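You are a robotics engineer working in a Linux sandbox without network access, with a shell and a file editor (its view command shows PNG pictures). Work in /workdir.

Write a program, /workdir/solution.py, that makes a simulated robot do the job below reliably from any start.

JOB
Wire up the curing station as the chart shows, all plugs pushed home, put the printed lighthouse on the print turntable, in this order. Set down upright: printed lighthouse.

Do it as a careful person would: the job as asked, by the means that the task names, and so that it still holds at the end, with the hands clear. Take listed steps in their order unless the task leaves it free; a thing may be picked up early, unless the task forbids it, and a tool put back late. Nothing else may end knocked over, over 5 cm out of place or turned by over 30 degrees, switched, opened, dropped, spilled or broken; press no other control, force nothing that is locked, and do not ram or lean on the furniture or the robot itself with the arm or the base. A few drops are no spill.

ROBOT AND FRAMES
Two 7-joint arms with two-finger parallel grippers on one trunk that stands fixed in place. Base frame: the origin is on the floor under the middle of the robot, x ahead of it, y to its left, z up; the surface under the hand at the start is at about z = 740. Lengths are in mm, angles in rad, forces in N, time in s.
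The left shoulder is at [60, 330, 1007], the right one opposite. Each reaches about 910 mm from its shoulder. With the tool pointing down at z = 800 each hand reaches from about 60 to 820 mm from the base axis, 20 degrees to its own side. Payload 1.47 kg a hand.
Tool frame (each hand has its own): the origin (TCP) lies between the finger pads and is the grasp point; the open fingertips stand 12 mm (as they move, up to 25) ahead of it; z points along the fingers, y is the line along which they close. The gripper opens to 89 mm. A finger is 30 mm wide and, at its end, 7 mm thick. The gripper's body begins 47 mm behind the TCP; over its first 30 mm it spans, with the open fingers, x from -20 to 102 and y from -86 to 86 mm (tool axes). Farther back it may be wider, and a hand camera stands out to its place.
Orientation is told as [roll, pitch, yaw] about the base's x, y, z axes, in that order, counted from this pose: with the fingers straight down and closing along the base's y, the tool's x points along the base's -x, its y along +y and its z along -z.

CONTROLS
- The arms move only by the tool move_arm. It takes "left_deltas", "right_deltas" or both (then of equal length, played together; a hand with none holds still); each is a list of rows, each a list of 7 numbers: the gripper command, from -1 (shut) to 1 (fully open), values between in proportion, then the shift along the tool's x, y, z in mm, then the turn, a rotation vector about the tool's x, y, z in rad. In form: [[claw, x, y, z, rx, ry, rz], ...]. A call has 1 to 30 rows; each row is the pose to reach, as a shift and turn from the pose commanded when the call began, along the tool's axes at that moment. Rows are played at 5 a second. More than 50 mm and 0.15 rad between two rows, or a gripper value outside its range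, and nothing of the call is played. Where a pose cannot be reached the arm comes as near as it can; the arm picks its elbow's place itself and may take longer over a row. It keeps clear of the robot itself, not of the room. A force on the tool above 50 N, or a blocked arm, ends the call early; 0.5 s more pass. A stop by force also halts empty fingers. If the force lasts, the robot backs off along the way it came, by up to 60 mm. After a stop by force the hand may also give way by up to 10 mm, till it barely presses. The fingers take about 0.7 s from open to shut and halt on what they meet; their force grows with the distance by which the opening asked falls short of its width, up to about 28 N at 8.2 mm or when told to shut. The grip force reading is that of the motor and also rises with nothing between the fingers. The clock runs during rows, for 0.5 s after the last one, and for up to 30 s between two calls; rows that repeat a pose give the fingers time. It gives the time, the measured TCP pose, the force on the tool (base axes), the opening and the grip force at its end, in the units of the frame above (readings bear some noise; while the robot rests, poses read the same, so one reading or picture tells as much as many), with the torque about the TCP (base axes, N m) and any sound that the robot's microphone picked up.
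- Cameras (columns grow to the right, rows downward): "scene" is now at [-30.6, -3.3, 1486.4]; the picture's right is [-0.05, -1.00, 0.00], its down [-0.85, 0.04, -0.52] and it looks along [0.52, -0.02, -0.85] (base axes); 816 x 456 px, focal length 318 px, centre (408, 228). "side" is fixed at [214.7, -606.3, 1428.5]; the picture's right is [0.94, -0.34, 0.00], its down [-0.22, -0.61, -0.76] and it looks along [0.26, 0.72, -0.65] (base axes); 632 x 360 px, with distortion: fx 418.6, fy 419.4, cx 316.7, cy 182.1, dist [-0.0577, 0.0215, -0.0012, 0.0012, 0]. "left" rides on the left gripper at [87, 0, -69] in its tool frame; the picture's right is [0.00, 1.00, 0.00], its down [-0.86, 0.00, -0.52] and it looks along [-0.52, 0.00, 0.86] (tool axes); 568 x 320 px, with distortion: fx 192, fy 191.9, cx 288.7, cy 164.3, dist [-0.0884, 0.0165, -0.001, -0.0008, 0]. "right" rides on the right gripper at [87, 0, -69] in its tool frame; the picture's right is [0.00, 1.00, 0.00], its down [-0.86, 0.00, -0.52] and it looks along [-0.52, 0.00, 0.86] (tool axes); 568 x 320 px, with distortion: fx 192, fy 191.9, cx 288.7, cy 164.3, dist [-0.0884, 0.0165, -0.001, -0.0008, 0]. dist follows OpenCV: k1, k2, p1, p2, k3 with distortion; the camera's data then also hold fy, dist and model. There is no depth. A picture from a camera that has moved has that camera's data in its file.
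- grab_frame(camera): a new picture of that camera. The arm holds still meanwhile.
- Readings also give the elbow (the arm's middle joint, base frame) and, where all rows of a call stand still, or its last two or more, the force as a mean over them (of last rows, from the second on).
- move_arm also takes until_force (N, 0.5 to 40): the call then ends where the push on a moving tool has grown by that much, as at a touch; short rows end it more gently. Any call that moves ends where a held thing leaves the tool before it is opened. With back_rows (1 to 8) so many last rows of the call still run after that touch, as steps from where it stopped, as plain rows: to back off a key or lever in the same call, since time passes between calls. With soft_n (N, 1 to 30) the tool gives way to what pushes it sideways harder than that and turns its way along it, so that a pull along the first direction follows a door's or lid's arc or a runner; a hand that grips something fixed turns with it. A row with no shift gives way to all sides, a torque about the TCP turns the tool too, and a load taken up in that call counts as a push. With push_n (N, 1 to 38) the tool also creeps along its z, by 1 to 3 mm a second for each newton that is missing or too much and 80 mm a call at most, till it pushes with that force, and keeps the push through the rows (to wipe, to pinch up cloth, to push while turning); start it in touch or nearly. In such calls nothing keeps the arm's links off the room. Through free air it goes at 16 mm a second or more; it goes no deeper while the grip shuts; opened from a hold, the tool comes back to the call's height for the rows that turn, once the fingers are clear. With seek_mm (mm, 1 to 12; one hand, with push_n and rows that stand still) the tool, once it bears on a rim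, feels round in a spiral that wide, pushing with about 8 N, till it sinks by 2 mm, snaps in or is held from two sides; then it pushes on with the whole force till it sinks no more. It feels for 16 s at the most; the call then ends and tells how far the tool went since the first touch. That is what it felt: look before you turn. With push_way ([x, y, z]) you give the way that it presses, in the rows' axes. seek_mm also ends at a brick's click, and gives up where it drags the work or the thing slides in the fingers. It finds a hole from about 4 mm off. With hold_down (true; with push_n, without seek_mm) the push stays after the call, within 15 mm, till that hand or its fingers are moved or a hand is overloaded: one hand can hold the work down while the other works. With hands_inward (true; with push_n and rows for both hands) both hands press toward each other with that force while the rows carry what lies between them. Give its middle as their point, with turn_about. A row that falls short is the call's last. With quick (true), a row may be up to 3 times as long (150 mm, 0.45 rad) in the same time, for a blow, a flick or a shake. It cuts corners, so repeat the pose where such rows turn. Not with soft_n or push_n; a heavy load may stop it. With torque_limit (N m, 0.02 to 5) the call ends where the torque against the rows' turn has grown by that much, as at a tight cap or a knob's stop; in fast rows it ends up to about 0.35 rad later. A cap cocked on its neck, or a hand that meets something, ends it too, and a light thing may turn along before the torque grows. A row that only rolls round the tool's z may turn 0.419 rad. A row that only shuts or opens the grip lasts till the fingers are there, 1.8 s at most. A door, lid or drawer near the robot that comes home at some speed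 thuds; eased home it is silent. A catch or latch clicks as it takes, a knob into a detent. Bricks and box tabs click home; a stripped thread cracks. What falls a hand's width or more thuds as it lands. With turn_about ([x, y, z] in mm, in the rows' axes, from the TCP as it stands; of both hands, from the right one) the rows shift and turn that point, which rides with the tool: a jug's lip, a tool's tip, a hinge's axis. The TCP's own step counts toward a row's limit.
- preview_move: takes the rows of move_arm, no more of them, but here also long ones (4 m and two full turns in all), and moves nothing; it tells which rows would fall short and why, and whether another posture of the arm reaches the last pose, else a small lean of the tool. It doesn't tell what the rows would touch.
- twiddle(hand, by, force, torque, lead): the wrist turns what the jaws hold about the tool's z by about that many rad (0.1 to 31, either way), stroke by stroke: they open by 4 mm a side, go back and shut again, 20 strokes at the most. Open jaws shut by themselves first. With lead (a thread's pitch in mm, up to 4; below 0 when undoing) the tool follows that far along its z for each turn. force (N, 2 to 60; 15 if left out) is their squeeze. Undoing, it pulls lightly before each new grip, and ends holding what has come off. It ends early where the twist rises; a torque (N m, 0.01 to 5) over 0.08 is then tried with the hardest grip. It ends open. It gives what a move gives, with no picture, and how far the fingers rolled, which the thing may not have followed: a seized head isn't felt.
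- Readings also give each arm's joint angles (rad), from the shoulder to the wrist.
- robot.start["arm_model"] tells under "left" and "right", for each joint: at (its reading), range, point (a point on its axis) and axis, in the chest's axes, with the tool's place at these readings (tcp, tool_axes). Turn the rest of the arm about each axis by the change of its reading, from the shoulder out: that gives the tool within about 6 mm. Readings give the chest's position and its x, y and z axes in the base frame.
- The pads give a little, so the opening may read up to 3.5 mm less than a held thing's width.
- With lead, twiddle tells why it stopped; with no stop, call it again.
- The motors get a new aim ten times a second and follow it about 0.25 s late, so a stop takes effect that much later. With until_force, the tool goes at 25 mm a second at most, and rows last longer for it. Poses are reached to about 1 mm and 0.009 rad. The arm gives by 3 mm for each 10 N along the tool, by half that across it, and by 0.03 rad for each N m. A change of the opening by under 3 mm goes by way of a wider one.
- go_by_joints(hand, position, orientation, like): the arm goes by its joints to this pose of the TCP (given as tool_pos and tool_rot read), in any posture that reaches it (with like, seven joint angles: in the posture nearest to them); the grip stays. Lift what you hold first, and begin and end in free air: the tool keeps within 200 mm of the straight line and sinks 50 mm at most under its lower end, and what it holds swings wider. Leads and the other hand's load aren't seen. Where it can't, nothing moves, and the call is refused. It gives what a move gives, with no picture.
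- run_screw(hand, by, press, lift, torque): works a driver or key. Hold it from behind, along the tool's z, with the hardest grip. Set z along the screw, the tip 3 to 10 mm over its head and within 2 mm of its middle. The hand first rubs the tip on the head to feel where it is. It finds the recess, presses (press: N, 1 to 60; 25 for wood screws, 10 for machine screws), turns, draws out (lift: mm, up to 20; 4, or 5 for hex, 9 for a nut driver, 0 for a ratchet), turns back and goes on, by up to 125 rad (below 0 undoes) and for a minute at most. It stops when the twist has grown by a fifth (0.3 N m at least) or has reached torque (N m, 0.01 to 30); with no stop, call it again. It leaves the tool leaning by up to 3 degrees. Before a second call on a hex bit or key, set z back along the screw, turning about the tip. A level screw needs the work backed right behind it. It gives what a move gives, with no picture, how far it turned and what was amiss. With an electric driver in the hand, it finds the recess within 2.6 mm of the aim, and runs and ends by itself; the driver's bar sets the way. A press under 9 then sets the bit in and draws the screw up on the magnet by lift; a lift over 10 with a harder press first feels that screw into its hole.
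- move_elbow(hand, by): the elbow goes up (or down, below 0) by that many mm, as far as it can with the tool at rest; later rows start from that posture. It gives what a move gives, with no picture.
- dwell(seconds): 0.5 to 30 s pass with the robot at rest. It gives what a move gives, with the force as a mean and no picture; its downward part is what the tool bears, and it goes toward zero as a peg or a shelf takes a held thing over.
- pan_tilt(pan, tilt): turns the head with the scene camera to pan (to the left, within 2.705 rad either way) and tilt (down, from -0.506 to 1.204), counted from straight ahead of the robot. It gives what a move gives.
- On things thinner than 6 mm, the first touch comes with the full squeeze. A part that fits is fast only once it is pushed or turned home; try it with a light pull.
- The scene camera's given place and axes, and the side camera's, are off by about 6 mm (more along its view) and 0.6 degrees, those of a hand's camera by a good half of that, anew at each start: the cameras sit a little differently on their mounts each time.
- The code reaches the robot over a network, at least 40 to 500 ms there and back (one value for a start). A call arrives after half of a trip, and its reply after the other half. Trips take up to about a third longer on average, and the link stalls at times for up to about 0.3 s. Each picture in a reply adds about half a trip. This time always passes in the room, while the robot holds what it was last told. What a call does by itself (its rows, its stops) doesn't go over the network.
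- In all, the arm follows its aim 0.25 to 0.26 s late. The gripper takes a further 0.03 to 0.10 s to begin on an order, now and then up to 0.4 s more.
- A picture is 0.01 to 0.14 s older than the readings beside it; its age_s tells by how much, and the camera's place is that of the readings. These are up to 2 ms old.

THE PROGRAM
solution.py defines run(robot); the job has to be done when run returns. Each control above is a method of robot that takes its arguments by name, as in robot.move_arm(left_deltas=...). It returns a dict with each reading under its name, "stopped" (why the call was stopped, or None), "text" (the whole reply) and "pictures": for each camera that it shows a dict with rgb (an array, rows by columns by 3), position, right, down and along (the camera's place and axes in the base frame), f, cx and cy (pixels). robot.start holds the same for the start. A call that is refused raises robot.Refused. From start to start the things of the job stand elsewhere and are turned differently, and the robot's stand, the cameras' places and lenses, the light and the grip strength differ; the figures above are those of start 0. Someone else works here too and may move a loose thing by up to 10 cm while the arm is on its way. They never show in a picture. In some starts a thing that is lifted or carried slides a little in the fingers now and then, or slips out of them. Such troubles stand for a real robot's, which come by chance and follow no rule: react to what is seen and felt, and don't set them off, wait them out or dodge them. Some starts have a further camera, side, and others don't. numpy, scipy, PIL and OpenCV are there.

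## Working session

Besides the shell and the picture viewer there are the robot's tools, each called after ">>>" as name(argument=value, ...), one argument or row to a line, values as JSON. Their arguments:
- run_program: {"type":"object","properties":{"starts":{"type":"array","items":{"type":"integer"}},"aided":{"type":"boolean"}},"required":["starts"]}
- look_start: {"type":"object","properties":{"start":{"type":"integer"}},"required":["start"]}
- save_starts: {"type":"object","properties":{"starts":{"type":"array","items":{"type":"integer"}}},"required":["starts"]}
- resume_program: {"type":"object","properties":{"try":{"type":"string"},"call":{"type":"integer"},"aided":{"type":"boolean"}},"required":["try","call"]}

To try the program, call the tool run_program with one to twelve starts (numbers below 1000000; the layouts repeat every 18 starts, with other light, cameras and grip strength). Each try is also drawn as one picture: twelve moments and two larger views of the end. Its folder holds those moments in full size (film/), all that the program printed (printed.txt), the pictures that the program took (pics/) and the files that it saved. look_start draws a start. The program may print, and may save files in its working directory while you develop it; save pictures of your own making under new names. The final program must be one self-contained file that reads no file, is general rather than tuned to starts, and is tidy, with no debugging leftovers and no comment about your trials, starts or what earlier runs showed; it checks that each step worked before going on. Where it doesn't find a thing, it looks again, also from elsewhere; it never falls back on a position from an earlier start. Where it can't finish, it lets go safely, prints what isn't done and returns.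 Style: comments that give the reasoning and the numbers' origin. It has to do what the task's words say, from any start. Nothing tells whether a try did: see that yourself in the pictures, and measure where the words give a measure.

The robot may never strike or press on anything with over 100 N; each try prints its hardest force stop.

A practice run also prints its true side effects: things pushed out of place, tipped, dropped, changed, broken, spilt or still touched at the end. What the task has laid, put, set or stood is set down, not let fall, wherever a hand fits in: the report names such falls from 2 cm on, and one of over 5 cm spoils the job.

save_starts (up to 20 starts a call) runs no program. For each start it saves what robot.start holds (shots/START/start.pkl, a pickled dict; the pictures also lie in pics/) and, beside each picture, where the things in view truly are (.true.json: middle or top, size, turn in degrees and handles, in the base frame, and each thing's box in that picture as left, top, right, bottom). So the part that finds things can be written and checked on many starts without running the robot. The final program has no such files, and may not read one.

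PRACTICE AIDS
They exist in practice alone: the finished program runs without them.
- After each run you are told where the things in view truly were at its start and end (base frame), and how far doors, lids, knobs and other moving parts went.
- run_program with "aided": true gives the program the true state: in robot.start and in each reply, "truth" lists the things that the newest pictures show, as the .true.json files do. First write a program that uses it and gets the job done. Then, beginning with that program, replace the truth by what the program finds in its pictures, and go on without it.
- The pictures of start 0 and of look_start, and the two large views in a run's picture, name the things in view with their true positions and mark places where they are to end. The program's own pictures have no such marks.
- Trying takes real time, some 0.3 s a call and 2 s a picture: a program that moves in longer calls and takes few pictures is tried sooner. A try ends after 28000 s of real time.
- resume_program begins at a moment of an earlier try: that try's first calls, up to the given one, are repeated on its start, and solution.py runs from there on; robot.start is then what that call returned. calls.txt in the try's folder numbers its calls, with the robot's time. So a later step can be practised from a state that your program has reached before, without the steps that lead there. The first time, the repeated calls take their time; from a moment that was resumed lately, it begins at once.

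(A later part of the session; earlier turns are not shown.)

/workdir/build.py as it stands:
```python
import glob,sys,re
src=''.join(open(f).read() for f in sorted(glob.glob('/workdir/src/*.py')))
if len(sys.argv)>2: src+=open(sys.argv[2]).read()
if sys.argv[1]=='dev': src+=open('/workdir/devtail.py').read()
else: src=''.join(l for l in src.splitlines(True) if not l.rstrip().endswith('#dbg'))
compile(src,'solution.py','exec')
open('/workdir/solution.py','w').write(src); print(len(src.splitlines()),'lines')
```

>>> run_program(
  starts=[348,349,350,351,352,353,354,355,356,357,358,359],
)

```text
start 348: the program ran to its end; ended at 816 s after 354 calls; force stops 0; side effects: none; picture: runs/031_start348/film.png
truly, at the start (base frame, mm): red lead middle [464.0, 31.0, 748.0]; red plug middle [584.0, 8.0, 747.0], turned -120.0 degrees; red plug middle [550.0, -49.0, 747.0], turned -120.0 degrees; green lead middle [381.0, -331.0, 743.0]; green plug middle [488.0, -274.0, 747.0], turned -78.0 degrees; green plug middle [502.0, -339.0, 747.0], turned -78.0 degrees; blue lead middle [365.0, 49.0, 743.0]; blue plug middle [483.0, 76.0, 747.0], turned -93.0 degrees; blue plug middle [479.0, 10.0, 747.0], turned -93.0 degrees; yellow lead middle [411.0, -106.0, 743.0]; yellow plug middle [531.0, -97.0, 747.0], turned -101.0 degrees; yellow plug middle [518.0, -161.0, 747.0], turned -101.0 degrees; printed lighthouse middle [462.0, 244.0, 770.0], turned -30.0 degrees; print turntable top [676.0, -255.0, 816.0], turned -90.0 degrees; enamel pot middle [378.0, 380.0, 761.0], turned -90.0 degrees; short mould wall middle [465.0, -545.0, 773.0], turned -90.0 degrees
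truly, at the end (base frame, mm): red lead middle [516.0, 91.0, 759.0]; red plug middle [619.0, 205.0, 776.0], turned -90.0 degrees; red plug middle [619.0, -16.0, 776.0], turned -90.0 degrees; green lead middle [513.0, -159.0, 757.0]; green plug middle [619.0, -62.0, 776.0], turned -90.0 degrees; green plug middle [619.0, -255.0, 776.0], turned -90.0 degrees; blue lead middle [513.0, -13.0, 756.0]; blue plug middle [619.0, 85.0, 776.0], turned -90.0 degrees; blue plug middle [619.0, -108.0, 776.0], turned -90.0 degrees; yellow lead middle [517.0, -263.0, 757.0]; yellow plug middle [619.0, -154.0, 776.0], turned -90.0 degrees; yellow plug middle [619.0, -375.0, 776.0], turned -90.0 degrees; printed lighthouse middle [677.0, -256.0, 846.0], turned -41.0 degrees; print turntable top [676.0, -255.0, 816.0], turned -90.0 degrees; enamel pot middle [378.0, 380.0, 761.0], turned -90.0 degrees; enamel pot middle [373.0, 460.0, 761.0], turned -90.0 degrees
Trying anew: an arm fell short of its goal.
Done: all plugs are home, and the lighthouse stands on the turntable.
cpu 100 s, wall 24:19 +1436

start 349: the program ran to its end; ended at 683 s after 307 calls; force stops 0; side effects: none; picture: runs/031_start349/film.png
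truly, at the start (base frame, mm): red lead middle [362.0, 139.0, 744.0]; red plug middle [473.0, 92.0, 747.0], turned -129.0 degrees; red plug middle [431.0, 40.0, 747.0], turned -129.0 degrees; green lead middle [286.0, -257.0, 743.0]; green plug middle [391.0, -198.0, 747.0], turned -76.0 degrees; green plug middle [407.0, -262.0, 747.0], turned -76.0 degrees; blue lead middle [353.0, 124.0, 745.0]; blue plug middle [434.0, 211.0, 747.0], turned -59.0 degrees; blue plug middle [470.0, 158.0, 748.0], turned -58.0 degrees; yellow lead middle [346.0, -32.0, 743.0]; yellow plug middle [460.0, -72.0, 747.0], turned -126.0 degrees; yellow plug middle [421.0, -126.0, 747.0], turned -126.0 degrees; printed lighthouse middle [415.0, 328.0, 770.0], turned 93.0 degrees; print turntable top [576.0, -205.0, 816.0], turned -90.0 degrees; red tape gun middle [462.0, 449.0, 769.0], turned 10.0 degrees; enamel pot middle [278.0, 430.0, 761.0], turned -90.0 degrees
truly, at the end (base frame, mm): red lead middle [416.0, 144.0, 756.0]; red plug middle [518.0, 255.0, 775.0], turned -90.0 degrees; red plug middle [519.0, 34.0, 776.0], turned -90.0 degrees; green lead middle [413.0, -106.0, 757.0]; green plug middle [519.0, -12.0, 776.0], turned -90.0 degrees; green plug middle [519.0, -205.0, 776.0], turned -90.0 degrees; blue lead middle [413.0, 35.0, 756.0]; blue plug middle [519.0, 135.0, 776.0], turned -90.0 degrees; blue plug middle [519.0, -58.0, 776.0], turned -90.0 degrees; yellow lead middle [417.0, -213.0, 758.0]; yellow plug middle [519.0, -104.0, 776.0], turned -90.0 degrees; yellow plug middle [519.0, -325.0, 776.0], turned -90.0 degrees; printed lighthouse middle [578.0, -205.0, 846.0], turned 16.0 degrees; print turntable top [576.0, -205.0, 816.0], turned -90.0 degrees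; short mould wall middle [319.0, -495.0, 773.0], turned -90.0 degrees; enamel pot middle [278.0, 430.0, 761.0], turned -90.0 degrees
Done: all plugs are home, and the lighthouse stands on the turntable.
cpu 81 s, wall 24:21 +1595

start 350: the program ran to its end; ended at 969 s after 372 calls; force stops 0; side effects: none; picture: runs/031_start350/film.png
truly, at the start (base frame, mm): red lead middle [322.0, 57.0, 743.0]; red plug middle [437.0, 20.0, 747.0], turned -123.0 degrees; red plug middle [401.0, -35.0, 747.0], turned -123.0 degrees; green lead middle [326.0, -337.0, 743.0]; green plug middle [413.0, -254.0, 747.0], turned -62.0 degrees; green plug middle [444.0, -312.0, 747.0], turned -62.0 degrees; blue lead middle [274.0, 123.0, 744.0]; blue plug middle [389.0, 162.0, 747.0], turned -88.0 degrees; blue plug middle [392.0, 96.0, 747.0], turned -87.0 degrees; yellow lead middle [309.0, -131.0, 743.0]; yellow plug middle [429.0, -119.0, 747.0], turned -100.0 degrees; yellow plug middle [418.0, -184.0, 747.0], turned -100.0 degrees; printed lighthouse middle [298.0, 253.0, 770.0], turned 28.0 degrees; print turntable top [576.0, -255.0, 816.0], turned -90.0 degrees; red tape gun middle [462.0, 399.0, 769.0], turned 10.0 degrees; enamel pot middle [278.0, 380.0, 761.0], turned -90.0 degrees
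truly, at the end (base frame, mm): red lead middle [417.0, 96.0, 757.0]; red plug middle [519.0, 205.0, 776.0], turned -90.0 degrees; red plug middle [518.0, -16.0, 777.0], turned -90.0 degrees; green lead middle [413.0, -158.0, 756.0]; green plug middle [519.0, -62.0, 776.0], turned -90.0 degrees; green plug middle [519.0, -255.0, 776.0], turned -90.0 degrees; blue lead middle [413.0, -14.0, 758.0]; blue plug middle [519.0, 85.0, 776.0], turned -90.0 degrees; blue plug middle [519.0, -108.0, 776.0], turned -90.0 degrees; yellow lead middle [417.0, -263.0, 757.0]; yellow plug middle [519.0, -154.0, 776.0], turned -90.0 degrees; yellow plug middle [519.0, -375.0, 776.0], turned -90.0 degrees; printed lighthouse middle [577.0, -255.0, 846.0], turned 28.0 degrees; print turntable top [576.0, -255.0, 816.0], turned -90.0 degrees; enamel pot middle [278.0, 380.0, 761.0], turned -90.0 degrees; enamel pot middle [273.0, 460.0, 761.0], turned -90.0 degrees
Trying anew: an arm fell short of its goal.
While letting go: an arm fell short of its goal.
Trying anew: a lead hangs in the fingers.
Trying anew: the fingers did not close on the yellow plug alone.
Done: all plugs are home, and the lighthouse stands on the turntable.
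cpu 116 s, wall 23:20 +2225

start 351: the program ran to its end; ended at 795 s after 357 calls; force stops 0; side effects: none; picture: runs/031_start351/film.png
truly, at the start (base frame, mm): red lead middle [259.0, 121.0, 743.0]; red plug middle [373.0, 161.0, 747.0], turned -86.0 degrees; red plug middle [377.0, 95.0, 747.0], turned -86.0 degrees; green lead middle [294.0, -128.0, 743.0]; green plug middle [413.0, -106.0, 747.0], turned -96.0 degrees; green plug middle [406.0, -172.0, 747.0], turned -96.0 degrees; blue lead middle [329.0, 296.0, 743.0]; blue plug middle [449.0, 284.0, 747.0], turned -112.0 degrees; blue plug middle [424.0, 222.0, 747.0], turned -112.0 degrees; yellow lead middle [309.0, -35.0, 743.0]; yellow plug middle [405.0, 38.0, 747.0], turned -68.0 degrees; yellow plug middle [429.0, -23.0, 747.0], turned -68.0 degrees; printed lighthouse middle [369.0, 384.0, 770.0], turned -177.0 degrees; print turntable top [576.0, -105.0, 816.0], turned -90.0 degrees; enamel pot middle [278.0, 530.0, 761.0], turned -90.0 degrees
truly, at the end (base frame, mm): red lead middle [416.0, 243.0, 756.0]; red plug middle [518.0, 355.0, 775.0], turned -90.0 degrees; red plug middle [519.0, 134.0, 776.0], turned -90.0 degrees; green lead middle [413.0, -6.0, 757.0]; green plug middle [519.0, 88.0, 776.0], turned -90.0 degrees; green plug middle [518.0, -105.0, 777.0], turned -90.0 degrees; blue lead middle [413.0, 137.0, 757.0]; blue plug middle [519.0, 235.0, 776.0], turned -90.0 degrees; blue plug middle [519.0, 42.0, 776.0], turned -90.0 degrees; yellow lead middle [417.0, -113.0, 756.0]; yellow plug middle [518.0, -4.0, 775.0], turned -90.0 degrees; yellow plug middle [519.0, -225.0, 776.0], turned -90.0 degrees; printed lighthouse middle [576.0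, -103.0, 846.0], turned 154.0 degrees; print turntable top [576.0, -105.0, 816.0], turned -90.0 degrees; short mould wall middle [319.0, -395.0, 773.0], turned -90.0 degrees; short mould wall middle [365.0, -395.0, 773.0], turned -90.0 degrees
Done: all plugs are home, and the lighthouse stands on the turntable.
cpu 91 s, wall 23:49 +1798

start 352: the program ran to its end; ended at 776 s after 333 calls; force stops 0; side effects: none; picture: runs/031_start352/film.png
truly, at the start (base frame, mm): red lead middle [427.0, 189.0, 743.0]; red plug middle [540.0, 148.0, 747.0], turned -125.0 degrees; red plug middle [502.0, 94.0, 747.0], turned -125.0 degrees; green lead middle [432.0, -220.0, 743.0]; green plug middle [538.0, -162.0, 747.0], turned -77.0 degrees; green plug middle [553.0, -227.0, 747.0], turned -77.0 degrees; blue lead middle [370.0, 226.0, 744.0]; blue plug middle [451.0, 316.0, 747.0], turned -58.0 degrees; blue plug middle [486.0, 259.0, 747.0], turned -57.0 degrees; yellow lead middle [488.0, 8.0, 743.0]; yellow plug middle [604.0, -23.0, 747.0], turned -121.0 degrees; yellow plug middle [571.0, -80.0, 747.0], turned -121.0 degrees; printed lighthouse middle [499.0, 387.0, 770.0], turned -158.0 degrees; print turntable top [676.0, -105.0, 816.0], turned -90.0 degrees; short mould wall middle [465.0, -395.0, 773.0], turned -90.0 degrees; short mould wall middle [419.0, -395.0, 773.0], turned -90.0 degrees
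truly, at the end (base frame, mm): red lead middle [517.0, 243.0, 756.0]; red plug middle [619.0, 355.0, 776.0], turned -90.0 degrees; red plug middle [619.0, 134.0, 776.0], turned -90.0 degrees; green lead middle [513.0, -10.0, 758.0]; green plug middle [619.0, 88.0, 776.0], turned -90.0 degrees; green plug middle [618.0, -105.0, 777.0], turned -90.0 degrees; blue lead middle [513.0, 137.0, 757.0]; blue plug middle [619.0, 235.0, 776.0], turned -90.0 degrees; blue plug middle [619.0, 42.0, 776.0], turned -90.0 degrees; yellow lead middle [517.0, -113.0, 757.0]; yellow plug middle [619.0, -4.0, 776.0], turned -90.0 degrees; yellow plug middle [619.0, -225.0, 776.0], turned -90.0 degrees; printed lighthouse middle [676.0, -104.0, 846.0], turned -149.0 degrees; print turntable top [676.0, -105.0, 816.0], turned -90.0 degrees; short mould wall middle [419.0, -395.0, 773.0], turned -90.0 degrees; short mould wall middle [465.0, -395.0, 773.0], turned -90.0 degrees
Done: all plugs are home, and the lighthouse stands on the turntable.
cpu 87 s, wall 23:46 +1401

start 353: the program ran to its end; ended at 749 s after 340 calls; force stops 0; side effects: none; picture: runs/031_start353/film.png
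truly, at the start (base frame, mm): red lead middle [312.0, -28.0, 744.0]; red plug middle [429.0, 30.0, 747.0], turned -79.0 degrees; red plug middle [420.0, -38.0, 747.0], turned -69.0 degrees; green lead middle [264.0, -92.0, 745.0]; green plug middle [382.0, -119.0, 747.0], turned -119.0 degrees; green plug middle [349.0, -178.0, 747.0], turned -122.0 degrees; blue lead middle [353.0, 197.0, 743.0]; blue plug middle [457.0, 259.0, 747.0], turned -75.0 degrees; blue plug middle [473.0, 195.0, 747.0], turned -75.0 degrees; yellow lead middle [340.0, -92.0, 754.0]; yellow plug middle [451.0, -84.0, 749.0], turned -102.0 degrees; yellow plug middle [457.0, -134.0, 750.0], turned -106.0 degrees; printed lighthouse middle [390.0, 290.0, 770.0], turned -68.0 degrees; print turntable top [576.0, -205.0, 816.0], turned -90.0 degrees; long mould wall middle [411.0, -495.0, 773.0], turned -90.0 degrees; short mould wall middle [365.0, -495.0, 773.0], turned -90.0 degrees
truly, at the end (base frame, mm): red lead middle [417.0, 145.0, 755.0]; red plug middle [519.0, 255.0, 776.0], turned -90.0 degrees; red plug middle [519.0, 34.0, 776.0], turned -90.0 degrees; green lead middle [413.0, -113.0, 762.0]; green plug middle [519.0, -205.0, 777.0], turned -172.0 degrees; green plug middle [519.0, -12.0, 776.0], turned 75.0 degrees; blue lead middle [413.0, 35.0, 756.0]; blue plug middle [519.0, 135.0, 776.0], turned -90.0 degrees; blue plug middle [519.0, -58.0, 776.0], turned -90.0 degrees; yellow lead middle [417.0, -211.0, 761.0]; yellow plug middle [519.0, -104.0, 776.0], turned -90.0 degrees; yellow plug middle [519.0, -325.0, 776.0], turned -90.0 degrees; printed lighthouse middle [575.0, -207.0, 846.0], turned 169.0 degrees; print turntable top [576.0, -205.0, 816.0], turned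 -90.0 degrees; short mould wall middle [319.0, -495.0, 773.0], turned -90.0 degrees; short mould wall middle [365.0, -495.0, 773.0], turned -90.0 degrees
Done: all plugs are home, and the lighthouse stands on the turntable.
cpu 79 s, wall 23:22 +1466

start 354: the program ran to its end; ended at 806 s after 366 calls; force stops 0; side effects: none; picture: runs/031_start354/film.png
truly, at the start (base frame, mm): red lead middle [416.0, 139.0, 744.0]; red plug middle [522.0, 196.0, 747.0], turned -75.0 degrees; red plug middle [537.0, 132.0, 747.0], turned -79.0 degrees; green lead middle [471.0, -97.0, 743.0]; green plug middle [591.0, -107.0, 747.0], turned -111.0 degrees; green plug middle [568.0, -169.0, 747.0], turned -111.0 degrees; blue lead middle [304.0, 247.0, 741.0]; blue plug middle [424.0, 261.0, 747.0], turned -99.0 degrees; blue plug middle [413.0, 196.0, 747.0], turned -99.0 degrees; yellow lead middle [432.0, 67.0, 744.0]; yellow plug middle [552.0, 75.0, 747.0], turned -100.0 degrees; yellow plug middle [539.0, 11.0, 747.0], turned -102.0 degrees; printed lighthouse middle [480.0, 423.0, 770.0], turned 153.0 degrees; print turntable top [676.0, -55.0, 816.0], turned -90.0 degrees; enamel pot middle [378.0, 580.0, 761.0], turned -90.0 degrees; short mould wall middle [419.0, -345.0, 773.0], turned -90.0 degrees
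truly, at the end (base frame, mm): red lead middle [516.0, 292.0, 757.0]; red plug middle [619.0, 405.0, 776.0], turned -90.0 degrees; red plug middle [618.0, 184.0, 777.0], turned -90.0 degrees; green lead middle [513.0, 41.0, 758.0]; green plug middle [619.0, 138.0, 776.0], turned -90.0 degrees; green plug middle [619.0, -55.0, 776.0], turned -90.0 degrees; blue lead middle [513.0, 187.0, 756.0]; blue plug middle [619.0, 285.0, 776.0], turned -90.0 degrees; blue plug middle [619.0, 92.0, 776.0], turned -90.0 degrees; yellow lead middle [517.0, -66.0, 760.0]; yellow plug middle [619.0, -175.0, 776.0], turned 90.0 degrees; yellow plug middle [619.0, 46.0, 776.0], turned 90.0 degrees; printed lighthouse middle [679.0, -53.0, 846.0], turned 163.0 degrees; print turntable top [676.0, -55.0, 816.0], turned -90.0 degrees; short mould wall middle [419.0, -345.0, 773.0], turned -90.0 degrees; short mould wall middle [465.0, -345.0, 773.0], turned -90.0 degrees
Done: all plugs are home, and the lighthouse stands on the turntable.
cpu 101 s, wall 23:47 +1439

start 355: the program ran to its end; ended at 696 s after 327 calls; force stops 0; side effects: none; picture: runs/031_start355/film.png
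truly, at the start (base frame, mm): red lead middle [352.0, -30.0, 743.0]; red plug middle [444.0, 48.0, 747.0], turned -65.0 degrees; red plug middle [471.0, -11.0, 747.0], turned -65.0 degrees; green lead middle [344.0, -249.0, 744.0]; green plug middle [464.0, -264.0, 747.0], turned -113.0 degrees; green plug middle [438.0, -325.0, 747.0], turned -113.0 degrees; blue lead middle [343.0, 157.0, 743.0]; blue plug middle [460.0, 185.0, 747.0], turned -92.0 degrees; blue plug middle [457.0, 119.0, 747.0], turned -92.0 degrees; yellow lead middle [393.0, -211.0, 743.0]; yellow plug middle [496.0, -147.0, 747.0], turned -76.0 degrees; yellow plug middle [513.0, -211.0, 747.0], turned -76.0 degrees; printed lighthouse middle [349.0, 69.0, 770.0], turned -111.0 degrees; print turntable top [576.0, -255.0, 816.0], turned -90.0 degrees; short mould wall middle [365.0, -545.0, 773.0], turned -90.0 degrees; long mould wall middle [411.0, -545.0, 773.0], turned -90.0 degrees
truly, at the end (base frame, mm): red lead middle [417.0, 93.0, 757.0]; red plug middle [519.0, 205.0, 776.0], turned -90.0 degrees; red plug middle [519.0, -16.0, 776.0], turned -90.0 degrees; green lead middle [413.0, -156.0, 756.0]; green plug middle [519.0, -62.0, 776.0], turned -90.0 degrees; green plug middle [519.0, -255.0, 776.0], turned -90.0 degrees; blue lead middle [412.0, -10.0, 758.0]; blue plug middle [519.0, 85.0, 776.0], turned -90.0 degrees; blue plug middle [519.0, -108.0, 776.0], turned -90.0 degrees; yellow lead middle [417.0, -266.0, 756.0]; yellow plug middle [519.0, -154.0, 776.0], turned -90.0 degrees; yellow plug middle [519.0, -375.0, 776.0], turned -90.0 degrees; printed lighthouse middle [576.0, -253.0, 846.0], turned -47.0 degrees; print turntable top [576.0, -255.0, 816.0], turned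 -90.0 degrees; enamel pot middle [278.0, 380.0, 761.0], turned -90.0 degrees; enamel pot middle [273.0, 460.0, 761.0], turned -90.0 degrees
Done: all plugs are home, and the lighthouse stands on the turntable.
cpu 83 s, wall 24:26 +1483

start 356: the program ran to its end; ended at 913 s after 400 calls; force stops 0; side effects: none; picture: runs/031_start356/film.png
truly, at the start (base frame, mm): red lead middle [349.0, 6.0, 743.0]; red plug middle [465.0, 40.0, 747.0], turned -89.0 degrees; red plug middle [466.0, -26.0, 747.0], turned -89.0 degrees; green lead middle [348.0, -214.0, 743.0]; green plug middle [465.0, -243.0, 747.0], turned -120.0 degrees; green plug middle [432.0, -300.0, 747.0], turned -120.0 degrees; blue lead middle [359.0, 117.0, 743.0]; blue plug middle [432.0, 213.0, 747.0], turned -53.0 degrees; blue plug middle [471.0, 160.0, 747.0], turned -53.0 degrees; yellow lead middle [321.0, -92.0, 743.0]; yellow plug middle [439.0, -120.0, 747.0], turned -119.0 degrees; yellow plug middle [406.0, -178.0, 747.0], turned -119.0 degrees; printed lighthouse middle [429.0, 286.0, 770.0], turned -128.0 degrees; print turntable top [576.0, -205.0, 816.0], turned -90.0 degrees; red tape gun middle [462.0, 449.0, 769.0], turned 10.0 degrees; enamel pot middle [278.0, 430.0, 761.0], turned -90.0 degrees
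truly, at the end (base frame, mm): red lead middle [416.0, 146.0, 761.0]; red plug middle [519.0, 255.0, 776.0], turned -90.0 degrees; red plug middle [519.0, 34.0, 776.0], turned -154.0 degrees; green lead middle [413.0, -106.0, 756.0]; green plug middle [519.0, -12.0, 776.0], turned -90.0 degrees; green plug middle [519.0, -205.0, 775.0], turned -90.0 degrees; blue lead middle [413.0, 41.0, 756.0]; blue plug middle [518.0, 135.0, 775.0], turned -90.0 degrees; blue plug middle [519.0, -58.0, 776.0], turned -90.0 degrees; yellow lead middle [417.0, -216.0, 756.0]; yellow plug middle [519.0, -104.0, 776.0], turned -90.0 degrees; yellow plug middle [519.0, -325.0, 776.0], turned -90.0 degrees; printed lighthouse middle [574.0, -206.0, 846.0], turned 81.0 degrees; print turntable top [576.0, -205.0, 816.0], turned -90.0 degrees; short mould wall middle [319.0, -495.0, 773.0], turned -90.0 degrees; short mould wall middle [365.0, -495.0, 773.0], turned -90.0 degrees
Pushing the blue plug home again.
Done: all plugs are home, and the lighthouse stands on the turntable.
cpu 98 s, wall 23:20 +2095

start 357: the program ran to its end; ended at 817 s after 344 calls; force stops 0; side effects: none; picture: runs/031_start357/film.png
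truly, at the start (base frame, mm): red lead middle [360.0, 147.0, 743.0]; red plug middle [479.0, 166.0, 747.0], turned -97.0 degrees; red plug middle [471.0, 100.0, 747.0], turned -97.0 degrees; green lead middle [329.0, -166.0, 743.0]; green plug middle [450.0, -163.0, 747.0], turned -105.0 degrees; green plug middle [433.0, -227.0, 747.0], turned -105.0 degrees; blue lead middle [358.0, 314.0, 743.0]; blue plug middle [479.0, 314.0, 747.0], turned -106.0 degrees; blue plug middle [460.0, 251.0, 747.0], turned -106.0 degrees; yellow lead middle [367.0, -20.0, 743.0]; yellow plug middle [487.0, -28.0, 747.0], turned -109.0 degrees; yellow plug middle [465.0, -90.0, 747.0], turned -109.0 degrees; printed lighthouse middle [344.0, 415.0, 770.0], turned -93.0 degrees; print turntable top [576.0, -105.0, 816.0], turned -90.0 degrees; long mould wall middle [457.0, -395.0, 773.0], turned -90.0 degrees; wiring chart middle [773.0, -13.0, 873.0], turned -90.0 degrees
truly, at the end (base frame, mm): red lead middle [416.0, 243.0, 758.0]; red plug middle [519.0, 355.0, 776.0], turned -90.0 degrees; red plug middle [519.0, 134.0, 776.0], turned -90.0 degrees; green lead middle [413.0, -6.0, 757.0]; green plug middle [519.0, 88.0, 776.0], turned -90.0 degrees; green plug middle [519.0, -105.0, 776.0], turned -90.0 degrees; blue lead middle [413.0, 140.0, 757.0]; blue plug middle [519.0, 235.0, 776.0], turned -90.0 degrees; blue plug middle [519.0, 42.0, 776.0], turned -90.0 degrees; yellow lead middle [417.0, -113.0, 756.0]; yellow plug middle [519.0, -4.0, 776.0], turned -90.0 degrees; yellow plug middle [519.0, -225.0, 776.0], turned -90.0 degrees; printed lighthouse middle [577.0, -106.0, 846.0], turned -95.0 degrees; print turntable top [576.0, -105.0, 816.0], turned -90.0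 degrees; short mould wall middle [319.0, -395.0, 773.0], turned -90.0 degrees; short mould wall middle [365.0, -395.0, 773.0], turned -90.0 degrees
Done: all plugs are home, and the lighthouse stands on the turntable.
cpu 79 s, wall 23:19 +1705

start 358: the program ran to its end; ended at 775 s after 389 calls; force stops 0; side effects: none; picture: runs/031_start358/film.png
truly, at the start (base frame, mm): red lead middle [494.0, 86.0, 744.0]; red plug middle [619.0, 89.0, 747.0], turned -104.0 degrees; red plug middle [594.0, 26.0, 747.0], turned -101.0 degrees; green lead middle [508.0, -291.0, 743.0]; green plug middle [627.0, -275.0, 747.0], turned -98.0 degrees; green plug middle [618.0, -340.0, 747.0], turned -98.0 degrees; blue lead middle [482.0, 124.0, 744.0]; blue plug middle [573.0, 202.0, 747.0], turned -65.0 degrees; blue plug middle [602.0, 143.0, 747.0], turned -67.0 degrees; yellow lead middle [459.0, -109.0, 743.0]; yellow plug middle [579.0, -116.0, 747.0], turned -109.0 degrees; yellow plug middle [558.0, -178.0, 747.0], turned -109.0 degrees; printed lighthouse middle [610.0, 309.0, 770.0], turned -7.0 degrees; print turntable top [726.0, -205.0, 816.0], turned -90.0 degrees; enamel pot middle [428.0, 430.0, 761.0], turned -90.0 degrees; short mould wall middle [469.0, -495.0, 773.0], turned -90.0 degrees
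truly, at the end (base frame, mm): red lead middle [567.0, 143.0, 756.0]; red plug middle [669.0, 255.0, 776.0], turned -90.0 degrees; red plug middle [669.0, 34.0, 776.0], turned -90.0 degrees; green lead middle [563.0, -106.0, 757.0]; green plug middle [669.0, -12.0, 775.0], turned -90.0 degrees; green plug middle [669.0, -205.0, 776.0], turned -90.0 degrees; blue lead middle [563.0, 37.0, 756.0]; blue plug middle [669.0, 135.0, 776.0], turned -90.0 degrees; blue plug middle [669.0, -58.0, 776.0], turned -90.0 degrees; yellow lead middle [567.0, -213.0, 756.0]; yellow plug middle [669.0, -104.0, 776.0], turned -90.0 degrees; yellow plug middle [669.0, -325.0, 776.0], turned -90.0 degrees; printed lighthouse middle [727.0, -205.0, 846.0], turned -53.0 degrees; print turntable top [726.0, -205.0, 816.0], turned -90.0 degrees; enamel pot middle [428.0, 430.0, 761.0], turned -90.0 degrees; enamel pot middle [423.0, 510.0, 761.0], turned -90.0 degrees
Pushing the red plug home again.
Pushing the green plug home again.
Pushing the blue plug home again.
Trying anew: the lighthouse is no longer where it was.
Done: all plugs are home, and the lighthouse stands on the turntable.
cpu 73 s, wall 23:51 +1358

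start 359: the program ran to its end; ended at 895 s after 425 calls; force stops 0; side effects: none; picture: runs/031_start359/film.png
truly, at the start (base frame, mm): red lead middle [352.0, -14.0, 744.0]; red plug middle [442.0, 65.0, 747.0], turned -66.0 degrees; red plug middle [472.0, 6.0, 747.0], turned -65.0 degrees; green lead middle [321.0, -231.0, 743.0]; green plug middle [441.0, -229.0, 747.0], turned -105.0 degrees; green plug middle [424.0, -293.0, 747.0], turned -105.0 degrees; blue lead middle [331.0, 218.0, 743.0]; blue plug middle [456.0, 239.0, 747.0], turned -118.0 degrees; blue plug middle [426.0, 180.0, 747.0], turned -118.0 degrees; yellow lead middle [353.0, -67.0, 744.0]; yellow plug middle [474.0, -58.0, 747.0], turned -102.0 degrees; yellow plug middle [460.0, -121.0, 747.0], turned -97.0 degrees; printed lighthouse middle [275.0, 253.0, 770.0], turned 103.0 degrees; print turntable top [576.0, -205.0, 816.0], turned -90.0 degrees; red tape gun middle [462.0, 449.0, 769.0], turned 10.0 degrees; wiring chart middle [765.0, -56.0, 873.0], turned -94.0 degrees
truly, at the end (base frame, mm): red lead middle [417.0, 143.0, 756.0]; red plug middle [519.0, 255.0, 776.0], turned -90.0 degrees; red plug middle [519.0, 34.0, 776.0], turned -90.0 degrees; green lead middle [412.0, -107.0, 759.0]; green plug middle [518.0, -12.0, 775.0], turned -90.0 degrees; green plug middle [519.0, -205.0, 776.0], turned -90.0 degrees; blue lead middle [422.0, 29.0, 771.0]; blue plug middle [519.0, 135.0, 776.0], turned 90.0 degrees; blue plug middle [518.0, -58.0, 777.0], turned 178.0 degrees; yellow lead middle [422.0, -216.0, 763.0]; yellow plug middle [519.0, -104.0, 775.0], turned 90.0 degrees; yellow plug middle [519.0, -325.0, 777.0], turned -151.0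 degrees; printed lighthouse middle [575.0, -204.0, 846.0], turned -6.0 degrees; print turntable top [576.0, -205.0, 816.0], turned -90.0 degrees; short mould wall middle [319.0, -495.0, 773.0], turned -90.0 degrees; short mould wall middle [365.0, -495.0, 773.0], turned -90.0 degrees
Pushing the green plug home again.
Pushing the yellow plug home again.
Done: all plugs are home, and the lighthouse stands on the turntable.
cpu 108 s, wall 24:22 +2223
```

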